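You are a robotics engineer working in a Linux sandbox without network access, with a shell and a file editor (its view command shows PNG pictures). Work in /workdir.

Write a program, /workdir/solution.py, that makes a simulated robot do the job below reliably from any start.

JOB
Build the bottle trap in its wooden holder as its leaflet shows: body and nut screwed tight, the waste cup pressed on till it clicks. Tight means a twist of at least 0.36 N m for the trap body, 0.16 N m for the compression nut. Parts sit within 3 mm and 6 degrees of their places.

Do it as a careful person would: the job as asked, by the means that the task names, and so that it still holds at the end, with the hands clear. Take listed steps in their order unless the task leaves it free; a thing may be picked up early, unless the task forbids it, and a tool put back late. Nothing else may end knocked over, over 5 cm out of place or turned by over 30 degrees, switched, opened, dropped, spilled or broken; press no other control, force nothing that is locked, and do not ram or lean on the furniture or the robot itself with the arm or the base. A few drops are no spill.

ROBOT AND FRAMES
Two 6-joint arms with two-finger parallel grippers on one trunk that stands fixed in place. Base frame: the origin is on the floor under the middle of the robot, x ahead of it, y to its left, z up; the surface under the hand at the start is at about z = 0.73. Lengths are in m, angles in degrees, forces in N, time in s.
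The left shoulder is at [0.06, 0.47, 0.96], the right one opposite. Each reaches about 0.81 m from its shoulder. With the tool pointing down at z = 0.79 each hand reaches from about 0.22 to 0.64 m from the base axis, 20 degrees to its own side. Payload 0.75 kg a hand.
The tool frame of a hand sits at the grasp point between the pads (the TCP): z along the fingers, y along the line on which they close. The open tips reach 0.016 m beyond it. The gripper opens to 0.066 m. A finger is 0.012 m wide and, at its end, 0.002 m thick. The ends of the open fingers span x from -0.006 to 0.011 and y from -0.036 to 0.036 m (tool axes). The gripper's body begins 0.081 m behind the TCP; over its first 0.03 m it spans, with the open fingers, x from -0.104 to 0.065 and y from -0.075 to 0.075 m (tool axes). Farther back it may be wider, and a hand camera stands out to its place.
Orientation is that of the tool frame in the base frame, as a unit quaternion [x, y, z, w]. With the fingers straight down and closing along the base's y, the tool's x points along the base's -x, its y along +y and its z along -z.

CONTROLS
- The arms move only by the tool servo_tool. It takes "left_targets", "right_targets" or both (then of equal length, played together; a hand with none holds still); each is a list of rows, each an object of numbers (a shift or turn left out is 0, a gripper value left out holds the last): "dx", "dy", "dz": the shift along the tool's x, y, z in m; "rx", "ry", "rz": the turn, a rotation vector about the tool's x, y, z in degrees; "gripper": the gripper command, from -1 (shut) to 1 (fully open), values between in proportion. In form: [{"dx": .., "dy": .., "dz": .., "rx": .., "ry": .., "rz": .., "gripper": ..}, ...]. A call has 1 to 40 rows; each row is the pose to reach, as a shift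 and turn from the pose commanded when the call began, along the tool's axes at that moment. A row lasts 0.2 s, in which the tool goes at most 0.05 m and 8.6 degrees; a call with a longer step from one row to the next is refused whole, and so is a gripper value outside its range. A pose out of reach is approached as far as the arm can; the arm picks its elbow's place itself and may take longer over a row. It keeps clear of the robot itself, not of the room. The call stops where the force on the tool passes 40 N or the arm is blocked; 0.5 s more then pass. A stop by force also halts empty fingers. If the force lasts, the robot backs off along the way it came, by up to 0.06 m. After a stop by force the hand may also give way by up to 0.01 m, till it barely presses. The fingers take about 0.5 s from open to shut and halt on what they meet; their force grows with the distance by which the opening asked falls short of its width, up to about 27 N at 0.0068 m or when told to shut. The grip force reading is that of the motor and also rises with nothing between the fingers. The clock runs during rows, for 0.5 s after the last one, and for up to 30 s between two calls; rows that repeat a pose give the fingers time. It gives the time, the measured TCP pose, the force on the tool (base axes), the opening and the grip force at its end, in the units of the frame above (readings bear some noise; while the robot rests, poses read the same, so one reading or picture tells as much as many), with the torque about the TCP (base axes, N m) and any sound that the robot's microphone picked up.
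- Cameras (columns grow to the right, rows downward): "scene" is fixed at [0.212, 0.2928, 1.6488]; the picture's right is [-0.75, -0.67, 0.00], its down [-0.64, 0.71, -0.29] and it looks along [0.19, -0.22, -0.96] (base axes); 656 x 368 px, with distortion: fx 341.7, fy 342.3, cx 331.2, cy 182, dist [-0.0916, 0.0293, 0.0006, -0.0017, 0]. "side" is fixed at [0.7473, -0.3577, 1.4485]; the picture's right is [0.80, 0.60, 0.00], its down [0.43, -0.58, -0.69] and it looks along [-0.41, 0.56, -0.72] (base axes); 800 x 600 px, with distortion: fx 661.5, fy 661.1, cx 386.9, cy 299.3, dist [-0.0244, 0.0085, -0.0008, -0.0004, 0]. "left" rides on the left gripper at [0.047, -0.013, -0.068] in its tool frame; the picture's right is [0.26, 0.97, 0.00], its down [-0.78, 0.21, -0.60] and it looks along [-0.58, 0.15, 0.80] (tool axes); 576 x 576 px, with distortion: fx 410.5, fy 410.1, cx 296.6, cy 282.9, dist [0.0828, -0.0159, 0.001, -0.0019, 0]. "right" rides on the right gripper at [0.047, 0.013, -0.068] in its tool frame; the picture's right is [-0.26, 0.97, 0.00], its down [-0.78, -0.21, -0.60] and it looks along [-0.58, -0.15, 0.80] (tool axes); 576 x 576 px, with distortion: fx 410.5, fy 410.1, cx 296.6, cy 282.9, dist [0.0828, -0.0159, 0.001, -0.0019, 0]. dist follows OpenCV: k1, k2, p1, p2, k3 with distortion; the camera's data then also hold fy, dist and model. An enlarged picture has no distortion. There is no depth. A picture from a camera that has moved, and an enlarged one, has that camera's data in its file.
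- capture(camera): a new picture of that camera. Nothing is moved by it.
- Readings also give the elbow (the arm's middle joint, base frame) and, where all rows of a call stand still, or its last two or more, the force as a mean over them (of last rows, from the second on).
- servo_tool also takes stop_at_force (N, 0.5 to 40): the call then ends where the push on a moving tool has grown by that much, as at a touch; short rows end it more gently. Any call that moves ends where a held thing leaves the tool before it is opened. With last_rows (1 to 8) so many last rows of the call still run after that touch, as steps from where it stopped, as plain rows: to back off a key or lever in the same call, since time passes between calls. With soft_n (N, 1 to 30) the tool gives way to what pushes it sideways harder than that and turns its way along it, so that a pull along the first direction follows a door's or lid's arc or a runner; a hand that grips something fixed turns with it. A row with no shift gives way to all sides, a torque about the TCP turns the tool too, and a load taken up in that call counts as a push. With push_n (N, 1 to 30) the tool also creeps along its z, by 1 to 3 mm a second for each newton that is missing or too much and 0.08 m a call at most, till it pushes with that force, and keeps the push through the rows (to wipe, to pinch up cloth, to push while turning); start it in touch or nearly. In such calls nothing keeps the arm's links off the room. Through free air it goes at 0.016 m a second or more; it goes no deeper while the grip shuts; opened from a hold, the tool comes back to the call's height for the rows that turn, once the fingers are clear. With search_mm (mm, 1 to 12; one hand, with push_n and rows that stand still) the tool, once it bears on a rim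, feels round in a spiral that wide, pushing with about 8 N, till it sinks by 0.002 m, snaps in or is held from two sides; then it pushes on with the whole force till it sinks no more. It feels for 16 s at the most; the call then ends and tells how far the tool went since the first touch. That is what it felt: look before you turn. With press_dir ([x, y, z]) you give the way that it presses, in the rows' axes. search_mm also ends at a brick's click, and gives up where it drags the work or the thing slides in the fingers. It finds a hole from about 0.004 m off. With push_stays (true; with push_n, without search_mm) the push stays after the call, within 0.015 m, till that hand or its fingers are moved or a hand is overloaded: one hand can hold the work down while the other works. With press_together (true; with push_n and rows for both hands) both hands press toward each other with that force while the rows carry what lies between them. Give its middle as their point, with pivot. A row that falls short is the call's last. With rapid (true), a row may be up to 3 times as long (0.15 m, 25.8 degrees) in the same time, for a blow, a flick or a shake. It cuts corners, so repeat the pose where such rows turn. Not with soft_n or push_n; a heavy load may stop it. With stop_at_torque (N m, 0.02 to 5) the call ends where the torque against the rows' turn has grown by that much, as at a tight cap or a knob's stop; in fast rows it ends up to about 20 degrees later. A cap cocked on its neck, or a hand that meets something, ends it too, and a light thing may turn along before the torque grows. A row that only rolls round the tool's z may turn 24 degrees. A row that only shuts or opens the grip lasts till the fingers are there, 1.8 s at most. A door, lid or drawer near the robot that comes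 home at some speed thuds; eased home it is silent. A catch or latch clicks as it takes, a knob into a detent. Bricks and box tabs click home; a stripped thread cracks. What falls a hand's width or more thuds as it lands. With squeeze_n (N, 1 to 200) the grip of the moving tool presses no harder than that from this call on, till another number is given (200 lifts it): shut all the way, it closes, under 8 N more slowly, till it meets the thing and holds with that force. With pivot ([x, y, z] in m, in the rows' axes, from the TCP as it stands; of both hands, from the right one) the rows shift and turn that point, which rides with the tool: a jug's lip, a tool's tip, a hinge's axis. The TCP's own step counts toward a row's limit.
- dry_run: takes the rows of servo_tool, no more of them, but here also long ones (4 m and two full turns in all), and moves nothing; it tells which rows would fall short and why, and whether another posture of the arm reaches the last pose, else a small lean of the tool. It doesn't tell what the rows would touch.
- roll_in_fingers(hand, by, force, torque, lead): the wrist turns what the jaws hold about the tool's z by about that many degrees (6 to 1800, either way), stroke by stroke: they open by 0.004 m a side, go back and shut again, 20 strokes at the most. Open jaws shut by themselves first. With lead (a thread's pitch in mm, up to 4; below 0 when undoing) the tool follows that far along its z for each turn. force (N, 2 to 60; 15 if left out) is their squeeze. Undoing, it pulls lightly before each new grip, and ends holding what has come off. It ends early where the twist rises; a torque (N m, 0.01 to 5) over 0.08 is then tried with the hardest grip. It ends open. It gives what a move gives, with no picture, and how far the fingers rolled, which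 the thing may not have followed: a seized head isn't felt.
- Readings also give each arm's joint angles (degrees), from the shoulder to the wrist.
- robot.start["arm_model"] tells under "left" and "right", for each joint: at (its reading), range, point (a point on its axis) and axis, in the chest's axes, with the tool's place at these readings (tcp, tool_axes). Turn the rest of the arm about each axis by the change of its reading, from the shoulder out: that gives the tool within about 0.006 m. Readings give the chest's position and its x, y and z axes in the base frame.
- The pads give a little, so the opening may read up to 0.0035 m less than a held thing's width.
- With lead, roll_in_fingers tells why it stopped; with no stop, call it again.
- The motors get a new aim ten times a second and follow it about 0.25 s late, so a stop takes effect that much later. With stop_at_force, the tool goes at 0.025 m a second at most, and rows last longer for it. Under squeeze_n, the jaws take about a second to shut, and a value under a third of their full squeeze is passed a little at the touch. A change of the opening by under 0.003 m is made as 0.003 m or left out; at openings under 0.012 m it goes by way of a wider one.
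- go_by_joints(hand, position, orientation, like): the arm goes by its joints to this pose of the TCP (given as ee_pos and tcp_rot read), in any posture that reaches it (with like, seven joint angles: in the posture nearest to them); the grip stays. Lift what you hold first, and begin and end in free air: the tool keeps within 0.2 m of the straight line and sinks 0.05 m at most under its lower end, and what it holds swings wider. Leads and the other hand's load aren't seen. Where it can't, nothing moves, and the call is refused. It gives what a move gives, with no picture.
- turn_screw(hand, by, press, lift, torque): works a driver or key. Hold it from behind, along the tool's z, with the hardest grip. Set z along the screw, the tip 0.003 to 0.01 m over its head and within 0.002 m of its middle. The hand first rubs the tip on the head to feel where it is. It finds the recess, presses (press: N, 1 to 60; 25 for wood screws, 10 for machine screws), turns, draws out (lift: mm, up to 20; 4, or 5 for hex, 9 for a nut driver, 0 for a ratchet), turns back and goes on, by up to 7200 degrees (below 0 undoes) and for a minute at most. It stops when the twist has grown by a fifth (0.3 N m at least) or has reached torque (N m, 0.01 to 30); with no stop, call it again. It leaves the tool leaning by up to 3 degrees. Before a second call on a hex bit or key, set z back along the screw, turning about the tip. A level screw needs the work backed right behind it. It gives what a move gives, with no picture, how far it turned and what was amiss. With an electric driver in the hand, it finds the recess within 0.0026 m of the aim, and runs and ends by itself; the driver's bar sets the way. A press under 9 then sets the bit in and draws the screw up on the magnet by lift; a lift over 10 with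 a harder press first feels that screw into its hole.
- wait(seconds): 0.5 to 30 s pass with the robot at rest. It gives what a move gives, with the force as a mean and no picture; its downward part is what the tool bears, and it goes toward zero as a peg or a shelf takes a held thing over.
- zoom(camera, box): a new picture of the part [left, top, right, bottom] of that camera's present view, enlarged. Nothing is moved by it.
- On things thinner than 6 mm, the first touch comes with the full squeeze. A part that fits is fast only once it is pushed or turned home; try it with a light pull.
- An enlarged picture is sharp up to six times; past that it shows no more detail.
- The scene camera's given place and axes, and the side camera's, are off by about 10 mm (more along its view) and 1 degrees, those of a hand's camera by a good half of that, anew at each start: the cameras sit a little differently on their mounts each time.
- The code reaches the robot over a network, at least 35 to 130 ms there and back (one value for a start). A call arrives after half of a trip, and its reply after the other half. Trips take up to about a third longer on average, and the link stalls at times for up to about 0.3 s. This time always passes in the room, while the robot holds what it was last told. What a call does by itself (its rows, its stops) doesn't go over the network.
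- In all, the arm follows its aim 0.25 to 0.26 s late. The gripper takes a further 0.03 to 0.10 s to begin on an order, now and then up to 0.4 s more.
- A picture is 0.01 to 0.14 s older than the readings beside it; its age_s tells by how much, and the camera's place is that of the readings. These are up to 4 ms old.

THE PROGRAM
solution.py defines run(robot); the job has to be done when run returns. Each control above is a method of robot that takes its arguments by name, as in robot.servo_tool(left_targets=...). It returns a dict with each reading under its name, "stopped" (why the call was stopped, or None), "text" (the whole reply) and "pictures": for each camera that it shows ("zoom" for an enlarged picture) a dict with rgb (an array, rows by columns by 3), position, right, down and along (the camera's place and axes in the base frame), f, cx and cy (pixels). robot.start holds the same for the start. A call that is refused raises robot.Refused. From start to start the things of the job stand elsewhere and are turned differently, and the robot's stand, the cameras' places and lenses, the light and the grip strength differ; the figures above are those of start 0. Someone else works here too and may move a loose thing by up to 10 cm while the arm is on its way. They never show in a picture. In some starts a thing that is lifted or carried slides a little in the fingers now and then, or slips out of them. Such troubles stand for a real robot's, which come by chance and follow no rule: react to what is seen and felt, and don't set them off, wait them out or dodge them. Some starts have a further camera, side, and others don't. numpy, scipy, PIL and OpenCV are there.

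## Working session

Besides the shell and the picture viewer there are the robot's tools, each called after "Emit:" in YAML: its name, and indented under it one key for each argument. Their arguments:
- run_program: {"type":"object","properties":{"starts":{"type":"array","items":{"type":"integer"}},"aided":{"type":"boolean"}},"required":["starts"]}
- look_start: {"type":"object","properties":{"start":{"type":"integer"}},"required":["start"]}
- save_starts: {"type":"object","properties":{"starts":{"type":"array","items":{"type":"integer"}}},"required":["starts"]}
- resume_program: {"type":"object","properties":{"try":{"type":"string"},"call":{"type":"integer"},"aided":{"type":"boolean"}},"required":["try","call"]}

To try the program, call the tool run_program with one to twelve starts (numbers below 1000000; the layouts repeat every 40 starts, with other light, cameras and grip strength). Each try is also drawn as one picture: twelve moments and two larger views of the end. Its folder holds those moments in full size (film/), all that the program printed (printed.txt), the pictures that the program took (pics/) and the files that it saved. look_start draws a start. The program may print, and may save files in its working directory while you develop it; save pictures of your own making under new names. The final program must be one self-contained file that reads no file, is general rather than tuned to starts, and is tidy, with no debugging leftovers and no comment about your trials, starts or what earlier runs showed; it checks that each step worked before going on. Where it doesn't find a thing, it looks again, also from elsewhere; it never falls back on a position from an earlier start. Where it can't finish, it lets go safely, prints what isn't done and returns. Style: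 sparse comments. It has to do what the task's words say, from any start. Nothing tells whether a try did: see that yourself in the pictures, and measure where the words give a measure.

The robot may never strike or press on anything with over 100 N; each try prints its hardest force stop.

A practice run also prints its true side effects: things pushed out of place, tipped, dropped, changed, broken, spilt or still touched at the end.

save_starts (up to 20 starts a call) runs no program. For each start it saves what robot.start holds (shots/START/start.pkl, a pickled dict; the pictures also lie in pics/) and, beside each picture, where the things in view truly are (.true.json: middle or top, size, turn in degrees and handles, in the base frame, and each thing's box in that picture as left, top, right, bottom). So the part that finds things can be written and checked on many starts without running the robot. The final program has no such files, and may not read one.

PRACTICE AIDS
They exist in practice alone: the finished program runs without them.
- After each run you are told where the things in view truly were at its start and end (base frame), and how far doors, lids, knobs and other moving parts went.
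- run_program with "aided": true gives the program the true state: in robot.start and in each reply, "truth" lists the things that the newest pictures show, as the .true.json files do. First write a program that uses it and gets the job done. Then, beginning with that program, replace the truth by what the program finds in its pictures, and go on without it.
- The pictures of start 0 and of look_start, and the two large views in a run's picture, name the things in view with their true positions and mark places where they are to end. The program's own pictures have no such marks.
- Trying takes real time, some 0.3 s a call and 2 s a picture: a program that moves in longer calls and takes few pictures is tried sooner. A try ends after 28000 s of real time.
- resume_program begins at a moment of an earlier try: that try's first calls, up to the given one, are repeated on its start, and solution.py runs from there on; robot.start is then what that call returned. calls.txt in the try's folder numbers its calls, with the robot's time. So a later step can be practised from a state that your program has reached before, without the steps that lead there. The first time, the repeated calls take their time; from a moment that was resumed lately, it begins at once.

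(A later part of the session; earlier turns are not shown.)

View /workdir/v/a.png

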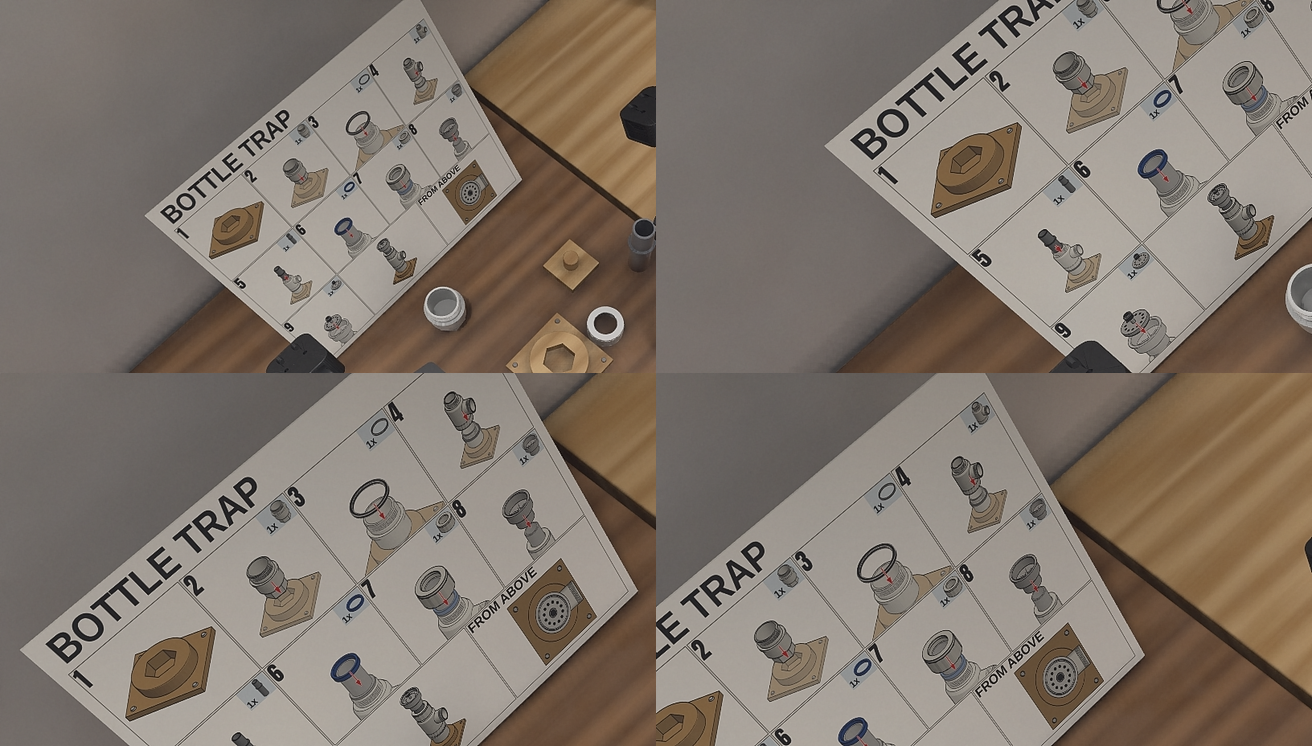

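View /workdir/runs/001_start0/pics/007_zoom.png

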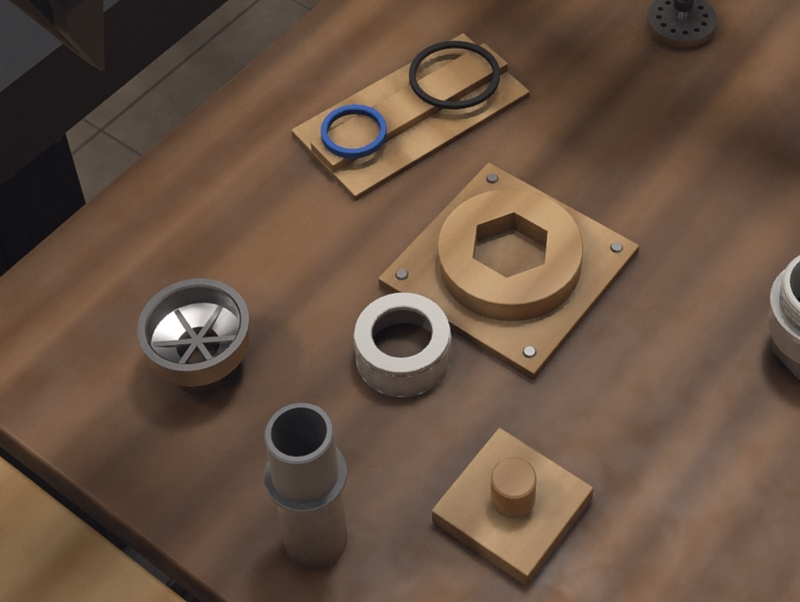

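View /workdir/runs/001_start0/pics/008_zoom.png

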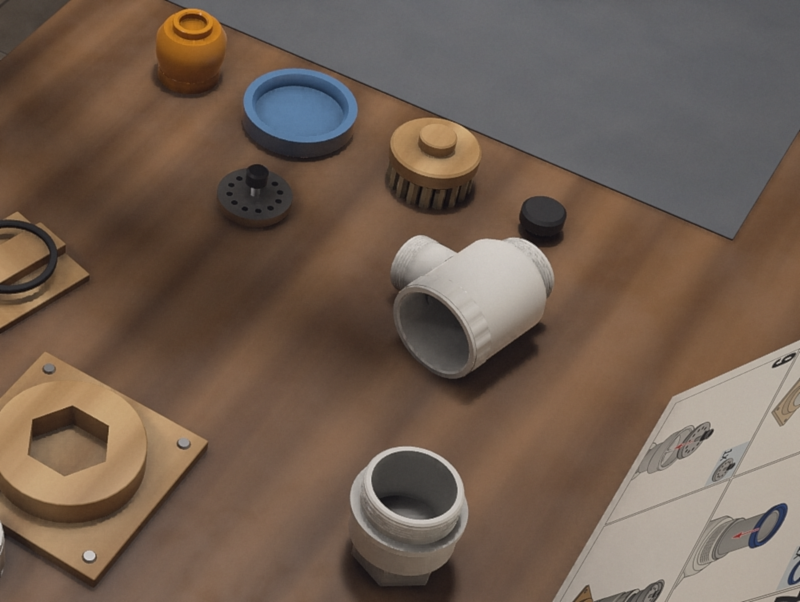

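```bash
cd /workdir; cat > summ.py <<'EOF'
import json,glob,os,pickle,numpy as np,cv2
for s in range(20):
    th={}
    for f in glob.glob(f'shots/{s}/pics/*.true.json'):
        for t in json.load(open(f))['things']: th[t['name']]=t
    st=pickle.load(open(f'shots/{s}/start.pkl','rb'))
    print(s, list(st['pictures'].keys()), st['left_ee_pos'], st['right_ee_pos'], st['chest position'], np.round(st['pictures']['scene']['position'],2))
    for n in ['trap bowl','bowl seal','trap body','inlet tube','tube seal','compression nut','waste cup','basket strainer','tube stand','seal rest']:
        t=th.get(n)
        print('    ',n, None if t is None else (t['centre'],t['size'],t['yaw'],t['tilt']))
    print('    others',[(n,t['centre'][:2]) for n,t in th.items() if n not in ['trap bowl','bowl seal','trap body','inlet tube','tube seal','compression nut','waste cup','basket strainer','tube stand','seal rest']])
for k in range(0,20,6):
    ims=[cv2.cvtColor(pickle.load(open(f'shots/{s}/start.pkl','rb'))['pictures']['scene']['rgb'],cv2.COLOR_RGB2BGR) for s in range(k,min(20,k+6))]
    h=max(i.shape[0] for i in ims); w=max(i.shape[1] for i in ims)
    o=np.zeros((3*h,2*w,3),np.uint8)
    for j,im in enumerate(ims): o[(j//2)*h:(j//2)*h+im.shape[0],(j%2)*w:(j%2)*w+im.shape[1]]=im
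    cv2.imwrite(f'v/sc{k}.png',o)
EOF
python3 summ.py > v/summ.txt; head -72 v/summ.txt; grep -E "^[0-9]" v/summ.txt; grep body v/summ.txt; grep "inlet" v/summ.txt
```

```text
0 ['scene', 'right', 'left', 'side'] [0.3994, 0.3171, 1.0178] [0.3489, -0.0621, 1.0117] [-0.0, 0.0002, 0.96] [0.21 0.29 1.65]
     trap bowl ([0.604, 0.145, 0.76], [0.058, 0.058, 0.06], -52.0, 0)
     bowl seal ([0.323, 0.187, 0.746], [0.059, 0.059, 0.004], -105.0, 0)
     trap body ([0.558, 0.31, 0.756], [0.081, 0.058, 0.08], 165.0, 90)
     inlet tube ([0.454, -0.108, 0.782], [0.04, 0.04, 0.105], 43.0, 0)
     tube seal ([0.302, 0.109, 0.747], [0.041, 0.041, 0.006], -105.0, 0)
     compression nut ([0.421, 0.006, 0.742], [0.054, 0.054, 0.024], 73.0, 0)
     waste cup ([0.334, -0.065, 0.749], [0.06, 0.06, 0.039], 102.0, 0)
     basket strainer ([0.411, 0.327, 0.744], [0.047, 0.047, 0.029], 158.0, 0)
     tube stand ([0.525, -0.035, 0.747], [0.06, 0.06, 0.034], -90.0, 0)
     seal rest ([0.314, 0.153, 0.737], [0.07, 0.14, 0.014], -15.0, 0)
    others [('soap tank', [0.31, 0.41]), ('drip dish', [0.395, 0.41]), ('bristle head', [0.49, 0.41]), ('tank cap', [0.565, 0.41])]
1 ['scene', 'right', 'left', 'side'] [0.2785, 0.0831, 1.0759] [0.3562, -0.219, 1.0137] [-0.0001, 0.0, 0.96] [0.3  0.21 1.67]
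     trap bowl ([0.607, -0.085, 0.76], [0.058, 0.058, 0.06], -13.0, 0)
     bowl seal ([0.347, -0.005, 0.746], [0.059, 0.059, 0.004], -80.0, 0)
     trap body ([0.595, 0.13, 0.756], [0.081, 0.058, 0.08], 166.0, 90)
     inlet tube ([0.395, -0.231, 0.782], [0.04, 0.04, 0.105], 7.0, 0)
     tube seal ([0.361, -0.084, 0.747], [0.041, 0.041, 0.006], -80.0, 0)
     compression nut ([0.478, 0.092, 0.742], [0.054, 0.054, 0.024], 161.0, 0)
     waste cup ([0.582, -0.261, 0.749], [0.06, 0.06, 0.039], 91.0, 0)
     basket strainer ([0.367, 0.097, 0.744], [0.047, 0.047, 0.029], 102.0, 0)
     tube stand ([0.575, -0.185, 0.747], [0.06, 0.06, 0.034], -90.0, 0)
     seal rest ([0.353, -0.04, 0.737], [0.07, 0.14, 0.014], 10.0, 0)
    others [('soap tank', [0.36, 0.26]), ('drip dish', [0.445, 0.26])]
2 ['scene', 'right', 'left', 'side'] [0.3384, 0.1059, 1.0245] [0.3666, -0.2019, 1.0329] [-0.0001, -0.0001, 0.9599] [-0.02 -0.21  2.05]
     trap bowl ([0.469, 0.104, 0.76], [0.058, 0.058, 0.06], -84.0, 0)
     bowl seal ([0.312, -0.067, 0.746], [0.059, 0.059, 0.004], -117.0, 0)
     trap body ([0.602, 0.01, 0.756], [0.081, 0.058, 0.08], -52.0, 90)
     inlet tube ([0.26, -0.242, 0.782], [0.04, 0.04, 0.105], -134.0, 0)
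     tube seal ([0.276, -0.138, 0.747], [0.041, 0.041, 0.006], -117.0, 0)
     compression nut ([0.619, -0.271, 0.742], [0.054, 0.054, 0.024], 116.0, 0)
     waste cup ([0.511, -0.13, 0.749], [0.06, 0.06, 0.039], -3.0, 0)
     basket strainer ([0.376, 0.105, 0.744], [0.047, 0.047, 0.029], -47.0, 0)
     tube stand ([0.525, -0.235, 0.747], [0.06, 0.06, 0.034], -90.0, 0)
     seal rest ([0.296, -0.098, 0.737], [0.07, 0.14, 0.014], -27.0, 0)
    others [('soap tank', [0.31, 0.21]), ('drip dish', [0.395, 0.21]), ('bristle head', [0.49, 0.21]), ('tank cap', [0.565, 0.21])]
3 ['scene', 'right', 'left', 'side'] [0.3396, 0.1, 0.973] [0.3253, -0.1414, 1.0613] [-0.0001, -0.0002, 0.9601] [ 0.19 -0.13  1.71]
     trap bowl ([0.582, 0.186, 0.76], [0.058, 0.058, 0.06], 3.0, 0)
     bowl seal ([0.312, -0.036, 0.746], [0.059, 0.059, 0.004], -84.0, 0)
     trap body ([0.656, -0.016, 0.756], [0.081, 0.058, 0.08], 50.0, 90)
     inlet tube ([0.368, -0.077, 0.753], [0.04, 0.04, 0.105], 93.0, 81)
     tube seal ([0.321, -0.116, 0.747], [0.041, 0.041, 0.006], -84.0, 0)
     compression nut ([0.672, -0.255, 0.742], [0.054, 0.054, 0.024], -95.0, 0)
     waste cup ([0.669, -0.127, 0.749], [0.06, 0.06, 0.039], -128.0, 0)
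     basket strainer ([0.397, 0.053, 0.744], [0.047, 0.047, 0.029], -53.0, 0)
     tube stand ([0.575, -0.185, 0.747], [0.06, 0.06, 0.034], -90.0, 0)
     seal rest ([0.316, -0.071, 0.737], [0.07, 0.14, 0.014], 6.0, 0)
    others [('soap tank', [0.36, 0.26]), ('drip dish', [0.445, 0.26]), ('bristle head', [0.54, 0.26]), ('tank cap', [0.615, 0.26])]
4 ['scene', 'right', 'left', 'side'] [0.3438, 0.0835, 0.9871] [0.2618, -0.1249, 1.0742] [-0.0001, -0.0, 0.96] [ 0.29 -0.    1.72]
     trap bowl ([0.543, 0.033, 0.76], [0.058, 0.058, 0.06], 93.0, 0)
     bowl seal ([0.293, -0.117, 0.746], [0.059, 0.059, 0.004], -83.0, 0)
     trap body ([0.431, 0.031, 0.756], [0.081, 0.058, 0.08], -147.0, 90)
     inlet tube ([0.61, -0.193, 0.782], [0.04, 0.04, 0.105], 75.0, 0)
     tube seal ([0.304, -0.196, 0.747], [0.041, 0.041, 0.006], -83.0, 0)
     compression nut ([0.583, -0.073, 0.742], [0.054, 0.054, 0.024], -20.0, 0)
     waste cup ([0.41, -0.293, 0.749], [0.06, 0.06, 0.039], 24.0, 0)
     basket strainer ([0.293, 0.056, 0.744], [0.047, 0.047, 0.029], 17.0, 0)
     tube stand None
     seal rest ([0.298, -0.151, 0.737], [0.07, 0.14, 0.014], 7.0, 0)
    others [('soap tank', [0.31, 0.21]), ('drip dish', [0.395, 0.21]), ('bristle head', [0.49, 0.21]), ('tank cap', [0.565, 0.21])]
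5 ['scene', 'right', 'left', 'side'] [0.3624, 0.2086, 1.0006] [0.2795, -0.0759, 1.0614] [0.0, 0.0001, 0.9601] [0.25 0.05 1.74]
     trap bowl ([0.432, 0.151, 0.76], [0.058, 0.058, 0.06], -14.0, 0)
     bowl seal ([0.289, 0.11, 0.746], [0.059, 0.059, 0.004], -100.0, 0)
     trap body ([0.487, 0.25, 0.756], [0.081, 0.058, 0.08], 176.0, 90)
     inlet tube ([0.374, -0.063, 0.782], [0.04, 0.04, 0.105], -23.0, 0)
     tube seal ([0.275, 0.031, 0.747], [0.041, 0.041, 0.006], -100.0, 0)
     compression nut ([0.274, -0.185, 0.742], [0.054, 0.054, 0.024], -154.0, 0)
     waste cup ([0.578, 0.059, 0.749], [0.06, 0.06, 0.039], 4.0, 0)
     basket strainer ([0.316, 0.222, 0.744], [0.047, 0.047, 0.029], -90.0, 0)
     tube stand ([0.525, -0.085, 0.747], [0.06, 0.06, 0.034], -90.0, 0)
     seal rest ([0.283, 0.075, 0.737], [0.07, 0.14, 0.014], -10.0, 0)
    others [('soap tank', [0.31, 0.36]), ('drip dish', [0.395, 0.36]), ('bristle head', [0.49, 0.36]), ('tank cap', [0.565, 0.36]), ('trap leaflet', [0.748, 0.071])]
0 ['scene', 'right', 'left', 'side'] [0.3994, 0.3171, 1.0178] [0.3489, -0.0621, 1.0117] [-0.0, 0.0002, 0.96] [0.21 0.29 1.65]
1 ['scene', 'right', 'left', 'side'] [0.2785, 0.0831, 1.0759] [0.3562, -0.219, 1.0137] [-0.0001, 0.0, 0.96] [0.3  0.21 1.67]
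2 ['scene', 'right', 'left', 'side'] [0.3384, 0.1059, 1.0245] [0.3666, -0.2019, 1.0329] [-0.0001, -0.0001, 0.9599] [-0.02 -0.21  2.05]
3 ['scene', 'right', 'left', 'side'] [0.3396, 0.1, 0.973] [0.3253, -0.1414, 1.0613] [-0.0001, -0.0002, 0.9601] [ 0.19 -0.13  1.71]
4 ['scene', 'right', 'left', 'side'] [0.3438, 0.0835, 0.9871] [0.2618, -0.1249, 1.0742] [-0.0001, -0.0, 0.96] [ 0.29 -0.    1.72]
5 ['scene', 'right', 'left', 'side'] [0.3624, 0.2086, 1.0006] [0.2795, -0.0759, 1.0614] [0.0, 0.0001, 0.9601] [0.25 0.05 1.74]
6 ['scene', 'right', 'left', 'side'] [0.3494, 0.055, 0.9779] [0.3371, -0.2483, 1.0632] [-0.0, -0.0, 0.96] [ 0.08 -0.2   1.66]
7 ['scene', 'right', 'left', 'side'] [0.3488, 0.0594, 1.0002] [0.3469, -0.2339, 1.053] [0.0, -0.0001, 0.96] [ 0.23 -0.01  1.71]
8 ['scene', 'right', 'left', 'side'] [0.4259, 0.3125, 1.0159] [0.3475, -0.0672, 0.975] [-0.0001, -0.0, 0.9601] [0.25 0.23 1.71]
9 ['scene', 'right', 'left', 'side'] [0.4131, 0.35, 1.0636] [0.3474, -0.0656, 0.9838] [-0.0002, 0.0, 0.96] [0.24 0.2  1.69]
10 ['scene', 'right', 'left', 'side'] [0.3735, 0.1895, 0.9994] [0.3225, -0.1468, 1.0538] [0.0, 0.0, 0.9599] [0.15 0.01 1.73]
11 ['scene', 'right', 'left', 'side'] [0.3447, 0.0789, 0.9861] [0.4763, -0.3615, 0.9726] [0.0002, -0.0002, 0.9602] [ 0.31 -0.28  1.7 ]
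12 ['scene', 'right', 'left', 'side'] [0.3227, 0.1467, 1.0649] [0.3418, -0.0912, 0.997] [0.0, -0.0001, 0.96] [0.25 0.05 1.73]
13 ['scene', 'right', 'left', 'side'] [0.4034, 0.1092, 0.9668] [0.4183, -0.3179, 1.0134] [0.0001, -0.0, 0.96] [ 0.14 -0.06  1.7 ]
14 ['scene', 'right', 'left', 'side'] [0.3446, 0.0806, 0.9712] [0.3044, -0.1816, 1.0767] [0.0001, 0.0, 0.9599] [-0.02 -0.08  2.03]
15 ['scene', 'right', 'left', 'side'] [0.3721, 0.2608, 0.9944] [0.3511, -0.0418, 0.9681] [-0.0001, -0.0, 0.96] [0.11 0.12 2.03]
16 ['scene', 'right', 'left', 'side'] [0.3842, 0.1656, 0.9791] [0.3254, -0.1409, 1.0545] [0.0001, -0.0001, 0.9601] [ 0.29 -0.01  1.76]
17 ['scene', 'right', 'left', 'side'] [0.3593, 0.2143, 1.012] [0.3195, -0.1535, 1.0246] [0.0001, -0.0001, 0.96] [0.22 0.14 1.74]
18 ['scene', 'right', 'left', 'side'] [0.3308, 0.1278, 1.0432] [0.323, -0.1446, 0.9989] [0.0002, -0.0001, 0.96] [ 0.24 -0.02  1.72]
19 ['scene', 'right', 'left', 'side'] [0.38, 0.227, 1.05] [0.3474, -0.0645, 0.9853] [-0.0001, 0.0001, 0.96] [0.28 0.1  1.7 ]
     trap body ([0.558, 0.31, 0.756], [0.081, 0.058, 0.08], 165.0, 90)
     trap body ([0.595, 0.13, 0.756], [0.081, 0.058, 0.08], 166.0, 90)
     trap body ([0.602, 0.01, 0.756], [0.081, 0.058, 0.08], -52.0, 90)
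     trap body ([0.656, -0.016, 0.756], [0.081, 0.058, 0.08], 50.0, 90)
     trap body ([0.431, 0.031, 0.756], [0.081, 0.058, 0.08], -147.0, 90)
     trap body ([0.487, 0.25, 0.756], [0.081, 0.058, 0.08], 176.0, 90)
     trap body ([0.559, 0.021, 0.756], [0.081, 0.058, 0.08], 146.0, 90)
     trap body ([0.528, 0.05, 0.756], [0.081, 0.058, 0.08], 3.0, 90)
     trap body ([0.565, 0.225, 0.756], [0.081, 0.058, 0.08], 73.0, 90)
     trap body ([0.56, 0.16, 0.756], [0.081, 0.058, 0.08], 141.0, 90)
     trap body ([0.548, 0.141, 0.756], [0.081, 0.058, 0.08], 117.0, 90)
     trap body ([0.623, 0.082, 0.756], [0.081, 0.058, 0.08], -152.0, 90)
     trap body ([0.593, 0.217, 0.756], [0.081, 0.058, 0.08], -99.0, 90)
     trap body ([0.536, 0.05, 0.756], [0.081, 0.058, 0.08], 108.0, 90)
     trap body ([0.613, -0.073, 0.756], [0.081, 0.058, 0.08], 146.0, 90)
     trap body ([0.566, 0.129, 0.758], [0.081, 0.058, 0.08], -174.0, 90)
     trap body ([0.455, -0.155, 0.756], [0.081, 0.058, 0.08], 130.0, 90)
     trap body ([0.622, 0.201, 0.756], [0.081, 0.058, 0.08], 126.0, 90)
     trap body ([0.551, 0.257, 0.756], [0.081, 0.058, 0.08], -77.0, 90)
     trap body ([0.541, 0.238, 0.756], [0.081, 0.058, 0.08], -127.0, 90)
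     inlet tube ([0.454, -0.108, 0.782], [0.04, 0.04, 0.105], 43.0, 0)
     inlet tube ([0.395, -0.231, 0.782], [0.04, 0.04, 0.105], 7.0, 0)
     inlet tube ([0.26, -0.242, 0.782], [0.04, 0.04, 0.105], -134.0, 0)
     inlet tube ([0.368, -0.077, 0.753], [0.04, 0.04, 0.105], 93.0, 81)
     inlet tube ([0.61, -0.193, 0.782], [0.04, 0.04, 0.105], 75.0, 0)
     inlet tube ([0.374, -0.063, 0.782], [0.04, 0.04, 0.105], -23.0, 0)
     inlet tube ([0.623, -0.09, 0.748], [0.04, 0.04, 0.105], -30.0, 87)
     inlet tube ([0.489, -0.339, 0.782], [0.04, 0.04, 0.105], 46.0, 0)
     inlet tube ([0.512, -0.104, 0.782], [0.04, 0.04, 0.105], 55.0, 0)
     inlet tube ([0.57, 0.063, 0.782], [0.04, 0.04, 0.105], -179.0, 0)
     inlet tube ([0.265, -0.163, 0.782], [0.04, 0.04, 0.105], -175.0, 0)
     inlet tube ([0.578, -0.17, 0.782], [0.04, 0.04, 0.105], -26.0, 0)
     inlet tube ([0.387, 0.014, 0.79], [0.04, 0.04, 0.105], 54.0, 0)
     inlet tube ([0.447, -0.277, 0.782], [0.04, 0.04, 0.105], -180.0, 0)
     inlet tube ([0.326, -0.329, 0.782], [0.04, 0.04, 0.105], -57.0, 0)
     inlet tube ([0.434, 0.051, 0.79], [0.04, 0.04, 0.105], 6.0, 0)
     inlet tube ([0.573, -0.02, 0.782], [0.04, 0.04, 0.105], 70.0, 0)
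     inlet tube ([0.308, -0.112, 0.782], [0.04, 0.04, 0.105], -111.0, 0)
     inlet tube ([0.449, -0.11, 0.782], [0.04, 0.04, 0.105], 81.0, 0)
     inlet tube ([0.403, 0.015, 0.782], [0.04, 0.04, 0.105], 66.0, 0)
```

View /workdir/v/sc0.png

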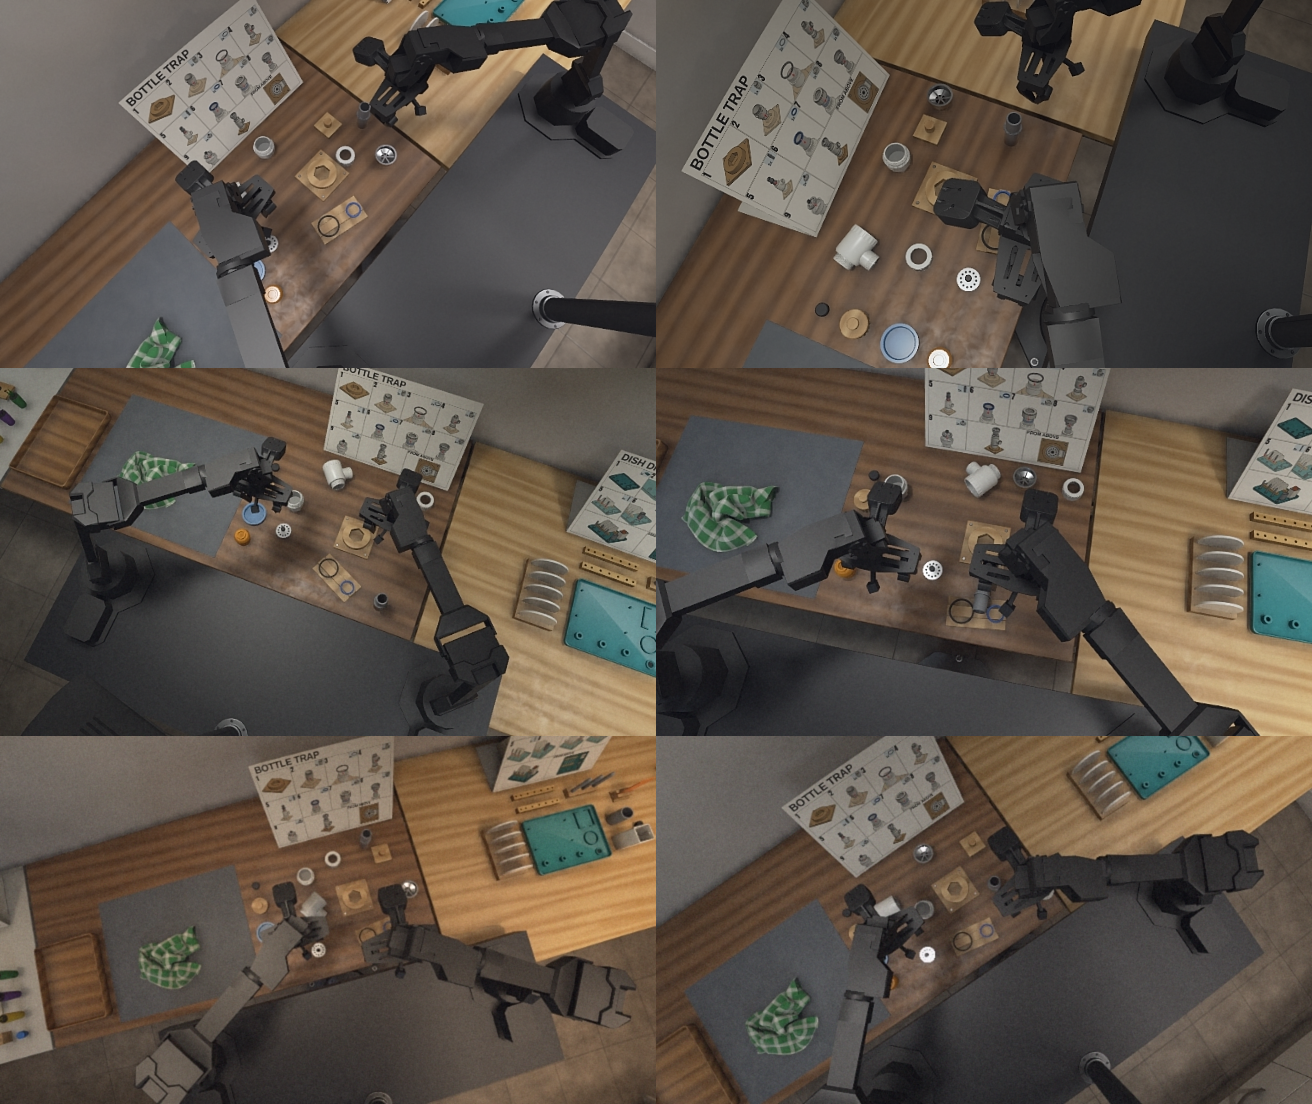

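```bash
cd /workdir; cat > util.py <<'EOF'
import json,glob,os,pickle,numpy as np,cv2
def mont(ims,cols,path,scale=1.0,labels=None):
    ims=[cv2.resize(i,None,fx=scale,fy=scale,interpolation=cv2.INTER_AREA if scale<1 else cv2.INTER_CUBIC) if scale!=1 else i.copy() for i in ims]
    ims=[cv2.cvtColor(i,cv2.COLOR_GRAY2BGR) if i.ndim==2 else i for i in ims]
    h=max(i.shape[0] for i in ims); w=max(i.shape[1] for i in ims)
    rows=(len(ims)+cols-1)//cols
    o=np.zeros((rows*h,cols*w,3),np.uint8)
    for j,im in enumerate(ims):
        if labels is not None: cv2.putText(im,str(labels[j]),(4,18),0,0.6,(0,255,255),2)
        o[(j//cols)*h:(j//cols)*h+im.shape[0],(j%cols)*w:(j%cols)*w+im.shape[1]]=im
    cv2.imwrite(path,o)
def start(s): return pickle.load(open(f'shots/{s}/start.pkl','rb'))
def truth(s):
    th={}
    for f in glob.glob(f'shots/{s}/pics/*.true.json'):
        for t in json.load(open(f))['things']: th[t['name']]=t
    return th
def bgr(p): return cv2.cvtColor(p['rgb'],cv2.COLOR_RGB2BGR)
EOF
cat > t.py <<'EOF'
from util import *
def rect(p,x0,x1,y0,y1,z,res):
    xs=np.arange(x1,x0,-res); ys=np.arange(y1,y0,-res)
    X,Y=np.meshgrid(xs,ys,indexing='ij')
    P=np.stack([X,Y,np.full_like(X,z)],-1)-p['position']
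    a=P@p['along']; u=P@p['right']/a; v=P@p['down']/a
    r2=u*u+v*v; k=p.get('dist',[0]*5)
    d=1+k[0]*r2+k[1]*r2*r2
    return cv2.remap(bgr(p),(p['f']*u*d+p['cx']).astype('f4'),(p.get('fy',p['f'])*v*d+p['cy']).astype('f4'),cv2.INTER_CUBIC)
ims=[]
for s in range(20):
    st=start(s); th=truth(s); p=st['pictures']['side']
    y=th['soap tank']['centre'][1]
    print(s,np.round(p['position'],2),round(p['f']),p['rgb'].shape,round(st['pictures']['scene']['f']),st['pictures']['scene']['rgb'].shape, round(st['pictures']['left']['f']),st['pictures']['left']['rgb'].shape, th['soap tank']['centre'], th.get('trap leaflet'))
    ims.append(rect(p,0.2,0.75,y-0.63,y+0.06,0.74,0.0013))
mont(ims[:9],3,'v/a.png',labels=range(9)); mont(ims[9:18],3,'v/b.png',labels=range(9,18))
print(start(0)['pictures']['side'].keys())
EOF
python3 t.py
```

```text
0 [ 0.75 -0.36  1.45] 662 (600, 800, 3) 342 (368, 656, 3) 410 (576, 576, 3) [0.31, 0.41, 0.753] None
1 [ 0.61 -0.66  1.42] 669 (600, 800, 3) 456 (368, 656, 3) 410 (576, 576, 3) [0.36, 0.26, 0.753] None
2 [ 0.28 -0.66  1.54] 806 (600, 800, 3) 458 (368, 656, 3) 410 (576, 576, 3) [0.31, 0.21, 0.753] None
3 [-0.1  -1.11  1.95] 806 (600, 800, 3) 403 (368, 656, 3) 410 (576, 576, 3) [0.36, 0.26, 0.753] None
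4 [ 0.29 -0.73  1.46] 806 (600, 800, 3) 287 (368, 656, 3) 410 (576, 576, 3) [0.31, 0.21, 0.753] None
5 [ 0.12 -0.81  1.71] 806 (600, 800, 3) 325 (368, 656, 3) 410 (576, 576, 3) [0.31, 0.36, 0.753] {'name': 'trap leaflet', 'centre': [0.748, 0.071, 0.863], 'size': [0.42, 0.193, 0.265], 'yaw': -89.0, 'tilt': 0, 'foot_top_z': [0.73, 0.995], 'box': [-10, 304, 276, 588]}
6 [0.63 0.36 1.52] 717 (600, 800, 3) 384 (368, 656, 3) 410 (576, 576, 3) [0.31, 0.21, 0.753] None
7 [ 0.68 -0.56  1.51] 682 (600, 800, 3) 280 (368, 656, 3) 410 (576, 576, 3) [0.31, 0.21, 0.753] {'name': 'trap leaflet', 'centre': [0.724, -0.103, 0.863], 'size': [0.42, 0.193, 0.265], 'yaw': -94.0, 'tilt': 0, 'foot_top_z': [0.73, 0.995], 'box': [-10, 298, 263, 588]}
8 [ 0.24 -0.59  1.36] 806 (600, 800, 3) 332 (368, 656, 3) 410 (576, 576, 3) [0.31, 0.41, 0.753] {'name': 'trap leaflet', 'centre': [0.765, 0.111, 0.863], 'size': [0.42, 0.193, 0.265], 'yaw': -88.0, 'tilt': 0, 'foot_top_z': [0.73, 0.995], 'box': [-10, 278, 243, 588]}
9 [0.32 0.81 1.3 ] 795 (600, 800, 3) 410 (368, 656, 3) 410 (576, 576, 3) [0.31, 0.41, 0.753] None
10 [ 0.11 -0.66  1.37] 748 (600, 800, 3) 299 (368, 656, 3) 410 (576, 576, 3) [0.31, 0.31, 0.753] None
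11 [ 0.13 -0.76  1.3 ] 806 (600, 800, 3) 446 (368, 656, 3) 410 (576, 576, 3) [0.36, 0.21, 0.753] None
12 [0.1  0.67 1.38] 806 (600, 800, 3) 351 (368, 656, 3) 410 (576, 576, 3) [0.31, 0.36, 0.753] None
13 [0.68 0.4  1.49] 689 (600, 800, 3) 338 (368, 656, 3) 410 (576, 576, 3) [0.31, 0.21, 0.753] {'name': 'trap leaflet', 'centre': [0.77, -0.067, 0.863], 'size': [0.42, 0.193, 0.265], 'yaw': -93.0, 'tilt': 0, 'foot_top_z': [0.73, 0.995], 'box': [-10, 312, 262, 588]}
14 [ 0.08 -0.86  1.78] 806 (600, 800, 3) 458 (368, 656, 3) 410 (576, 576, 3) [0.36, 0.21, 0.753] None
15 [0.79 0.51 1.49] 638 (600, 800, 3) 458 (368, 656, 3) 410 (576, 576, 3) [0.36, 0.41, 0.753] None
16 [ 0.06 -0.69  1.39] 781 (600, 800, 3) 308 (368, 656, 3) 410 (576, 576, 3) [0.36, 0.26, 0.753] None
17 [0.29 0.79 1.32] 701 (600, 800, 3) 374 (368, 656, 3) 410 (576, 576, 3) [0.36, 0.36, 0.753] None
18 [0.19 0.77 1.34] 804 (600, 800, 3) 298 (368, 656, 3) 410 (576, 576, 3) [0.31, 0.41, 0.753] None
19 [0.25 0.77 1.31] 750 (600, 800, 3) 364 (368, 656, 3) 410 (576, 576, 3) [0.31, 0.41, 0.753] None
dict_keys(['position', 'right', 'down', 'along', 'f', 'cx', 'cy', 'fy', 'dist', 'model', 'age_s', 'rgb'])
```

View /workdir/v/a.png

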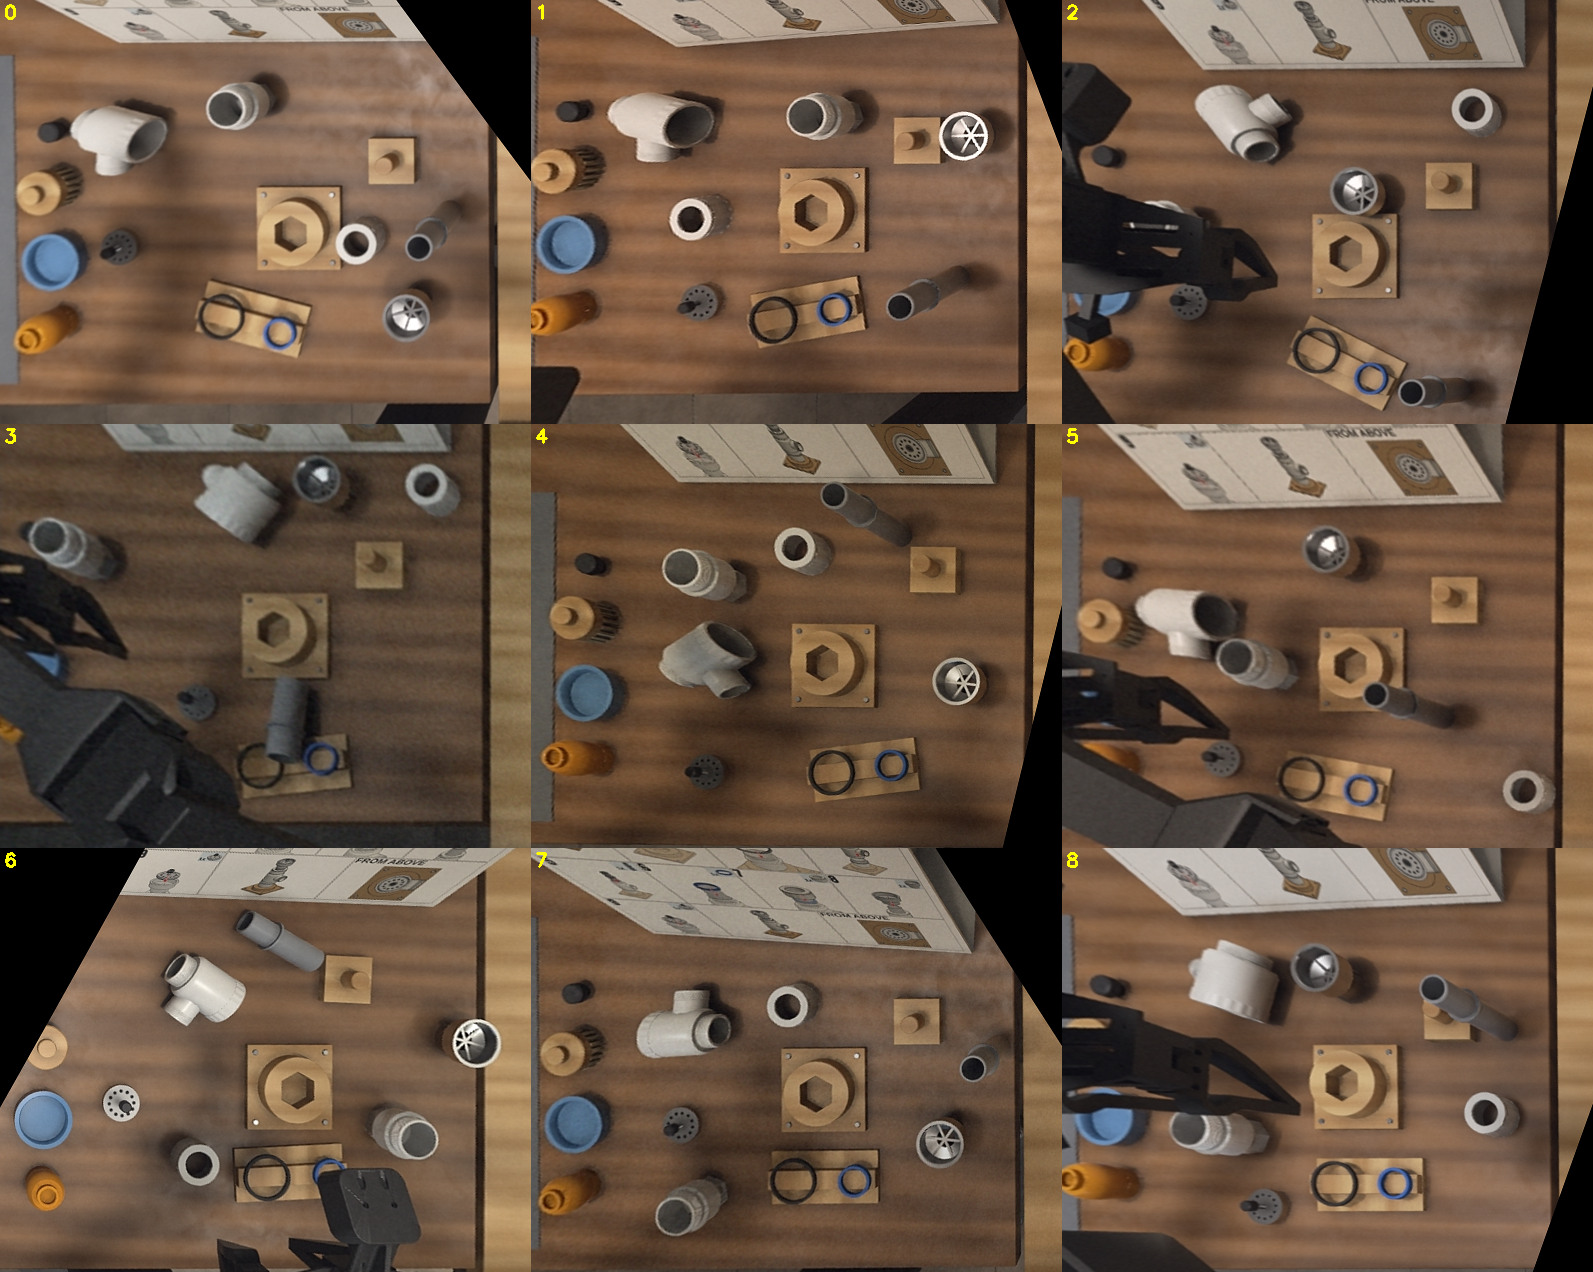

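View /workdir/v/b.png

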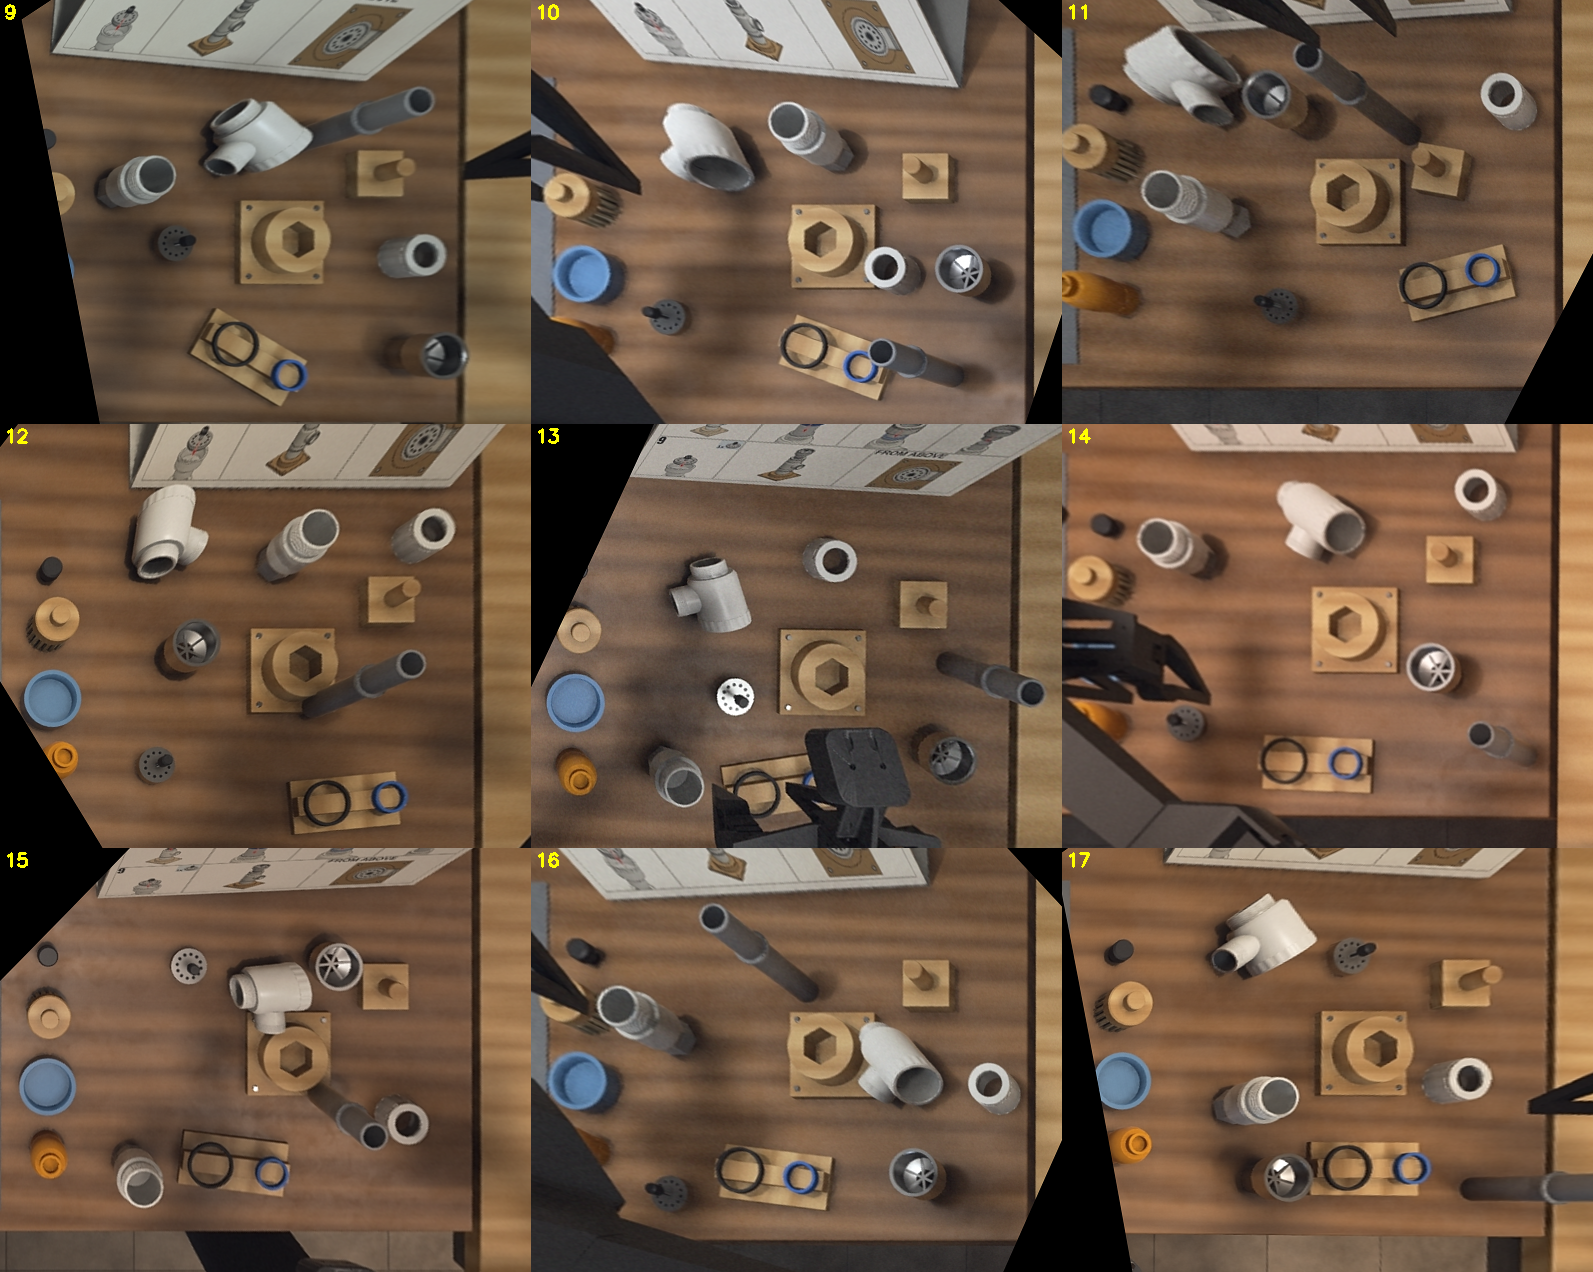

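```bash
cd /workdir; cat > solution.py <<'EOF'
import numpy as np, pickle, time, os
from scipy.spatial.transform import Rotation as Rot
def run(robot):
    print(os.getcwd(), os.listdir('.'), os.cpu_count())
    def show(tag,r,t0):
        print('==',tag,round(time.time()-t0,2),'s', list(r.get('pictures',{}).keys()), [k for k in r if k not in ('text','pictures')])
        print(r['text'])
    t=time.time(); r=robot.servo_tool(left_targets=[{'dz':0.02},{'dz':0.04},{'dz':0.04}]); show('servo',r,t)
    t=time.time(); r=robot.servo_tool(left_targets=[{'dz':0.0}]); show('servo0',r,t)
    t=time.time(); r=robot.wait(seconds=1); show('wait',r,t)
    t=time.time(); r=robot.capture(camera='left'); show('cap',r,t)
    t=time.time(); r=robot.dry_run(left_targets=[{'dx':-0.4}]); show('dry',r,t)
    t=time.time(); r=robot.dry_run(left_targets=[{'dx':-0.04}]); show('dry',r,t)
    t=time.time(); r=robot.go_by_joints(hand='right',position=[0.3,-0.4,1.0],orientation=[0,1,0,0]); show('gbj',r,t)
    R=Rot.from_euler('y',-15,degrees=True)*Rot.from_quat([0,1,0,0])
    t=time.time(); r=robot.go_by_joints(hand='left',position=[0.50,0.12,1.0],orientation=list(R.as_quat())); show('gbj',r,t)
    t=time.time(); r=robot.capture(camera='left'); show('cap',r,t)
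    t=time.time(); r=robot.servo_tool(left_targets=[{'rz':i*2.0} for i in range(1,41)]); show('servo40',r,t)
    t=time.time(); r=robot.servo_tool(left_targets=[{'gripper':-1}]); show('shut',r,t)
    t=time.time(); r=robot.capture(camera='left'); show('cap',r,t)
    t=time.time(); r=robot.servo_tool(left_targets=[{'gripper':0}]); show('half',r,t)
    t=time.time(); r=robot.capture(camera='left'); show('cap',r,t)
    t=time.time(); r=robot.roll_in_fingers(hand='left',by=200,lead=2.0,torque=0.3); show('roll',r,t)
    t=time.time(); r=robot.zoom(camera='scene',box=[250,120,360,200]); show('zoom',r,t)
EOF
```

```text
(no output)
```

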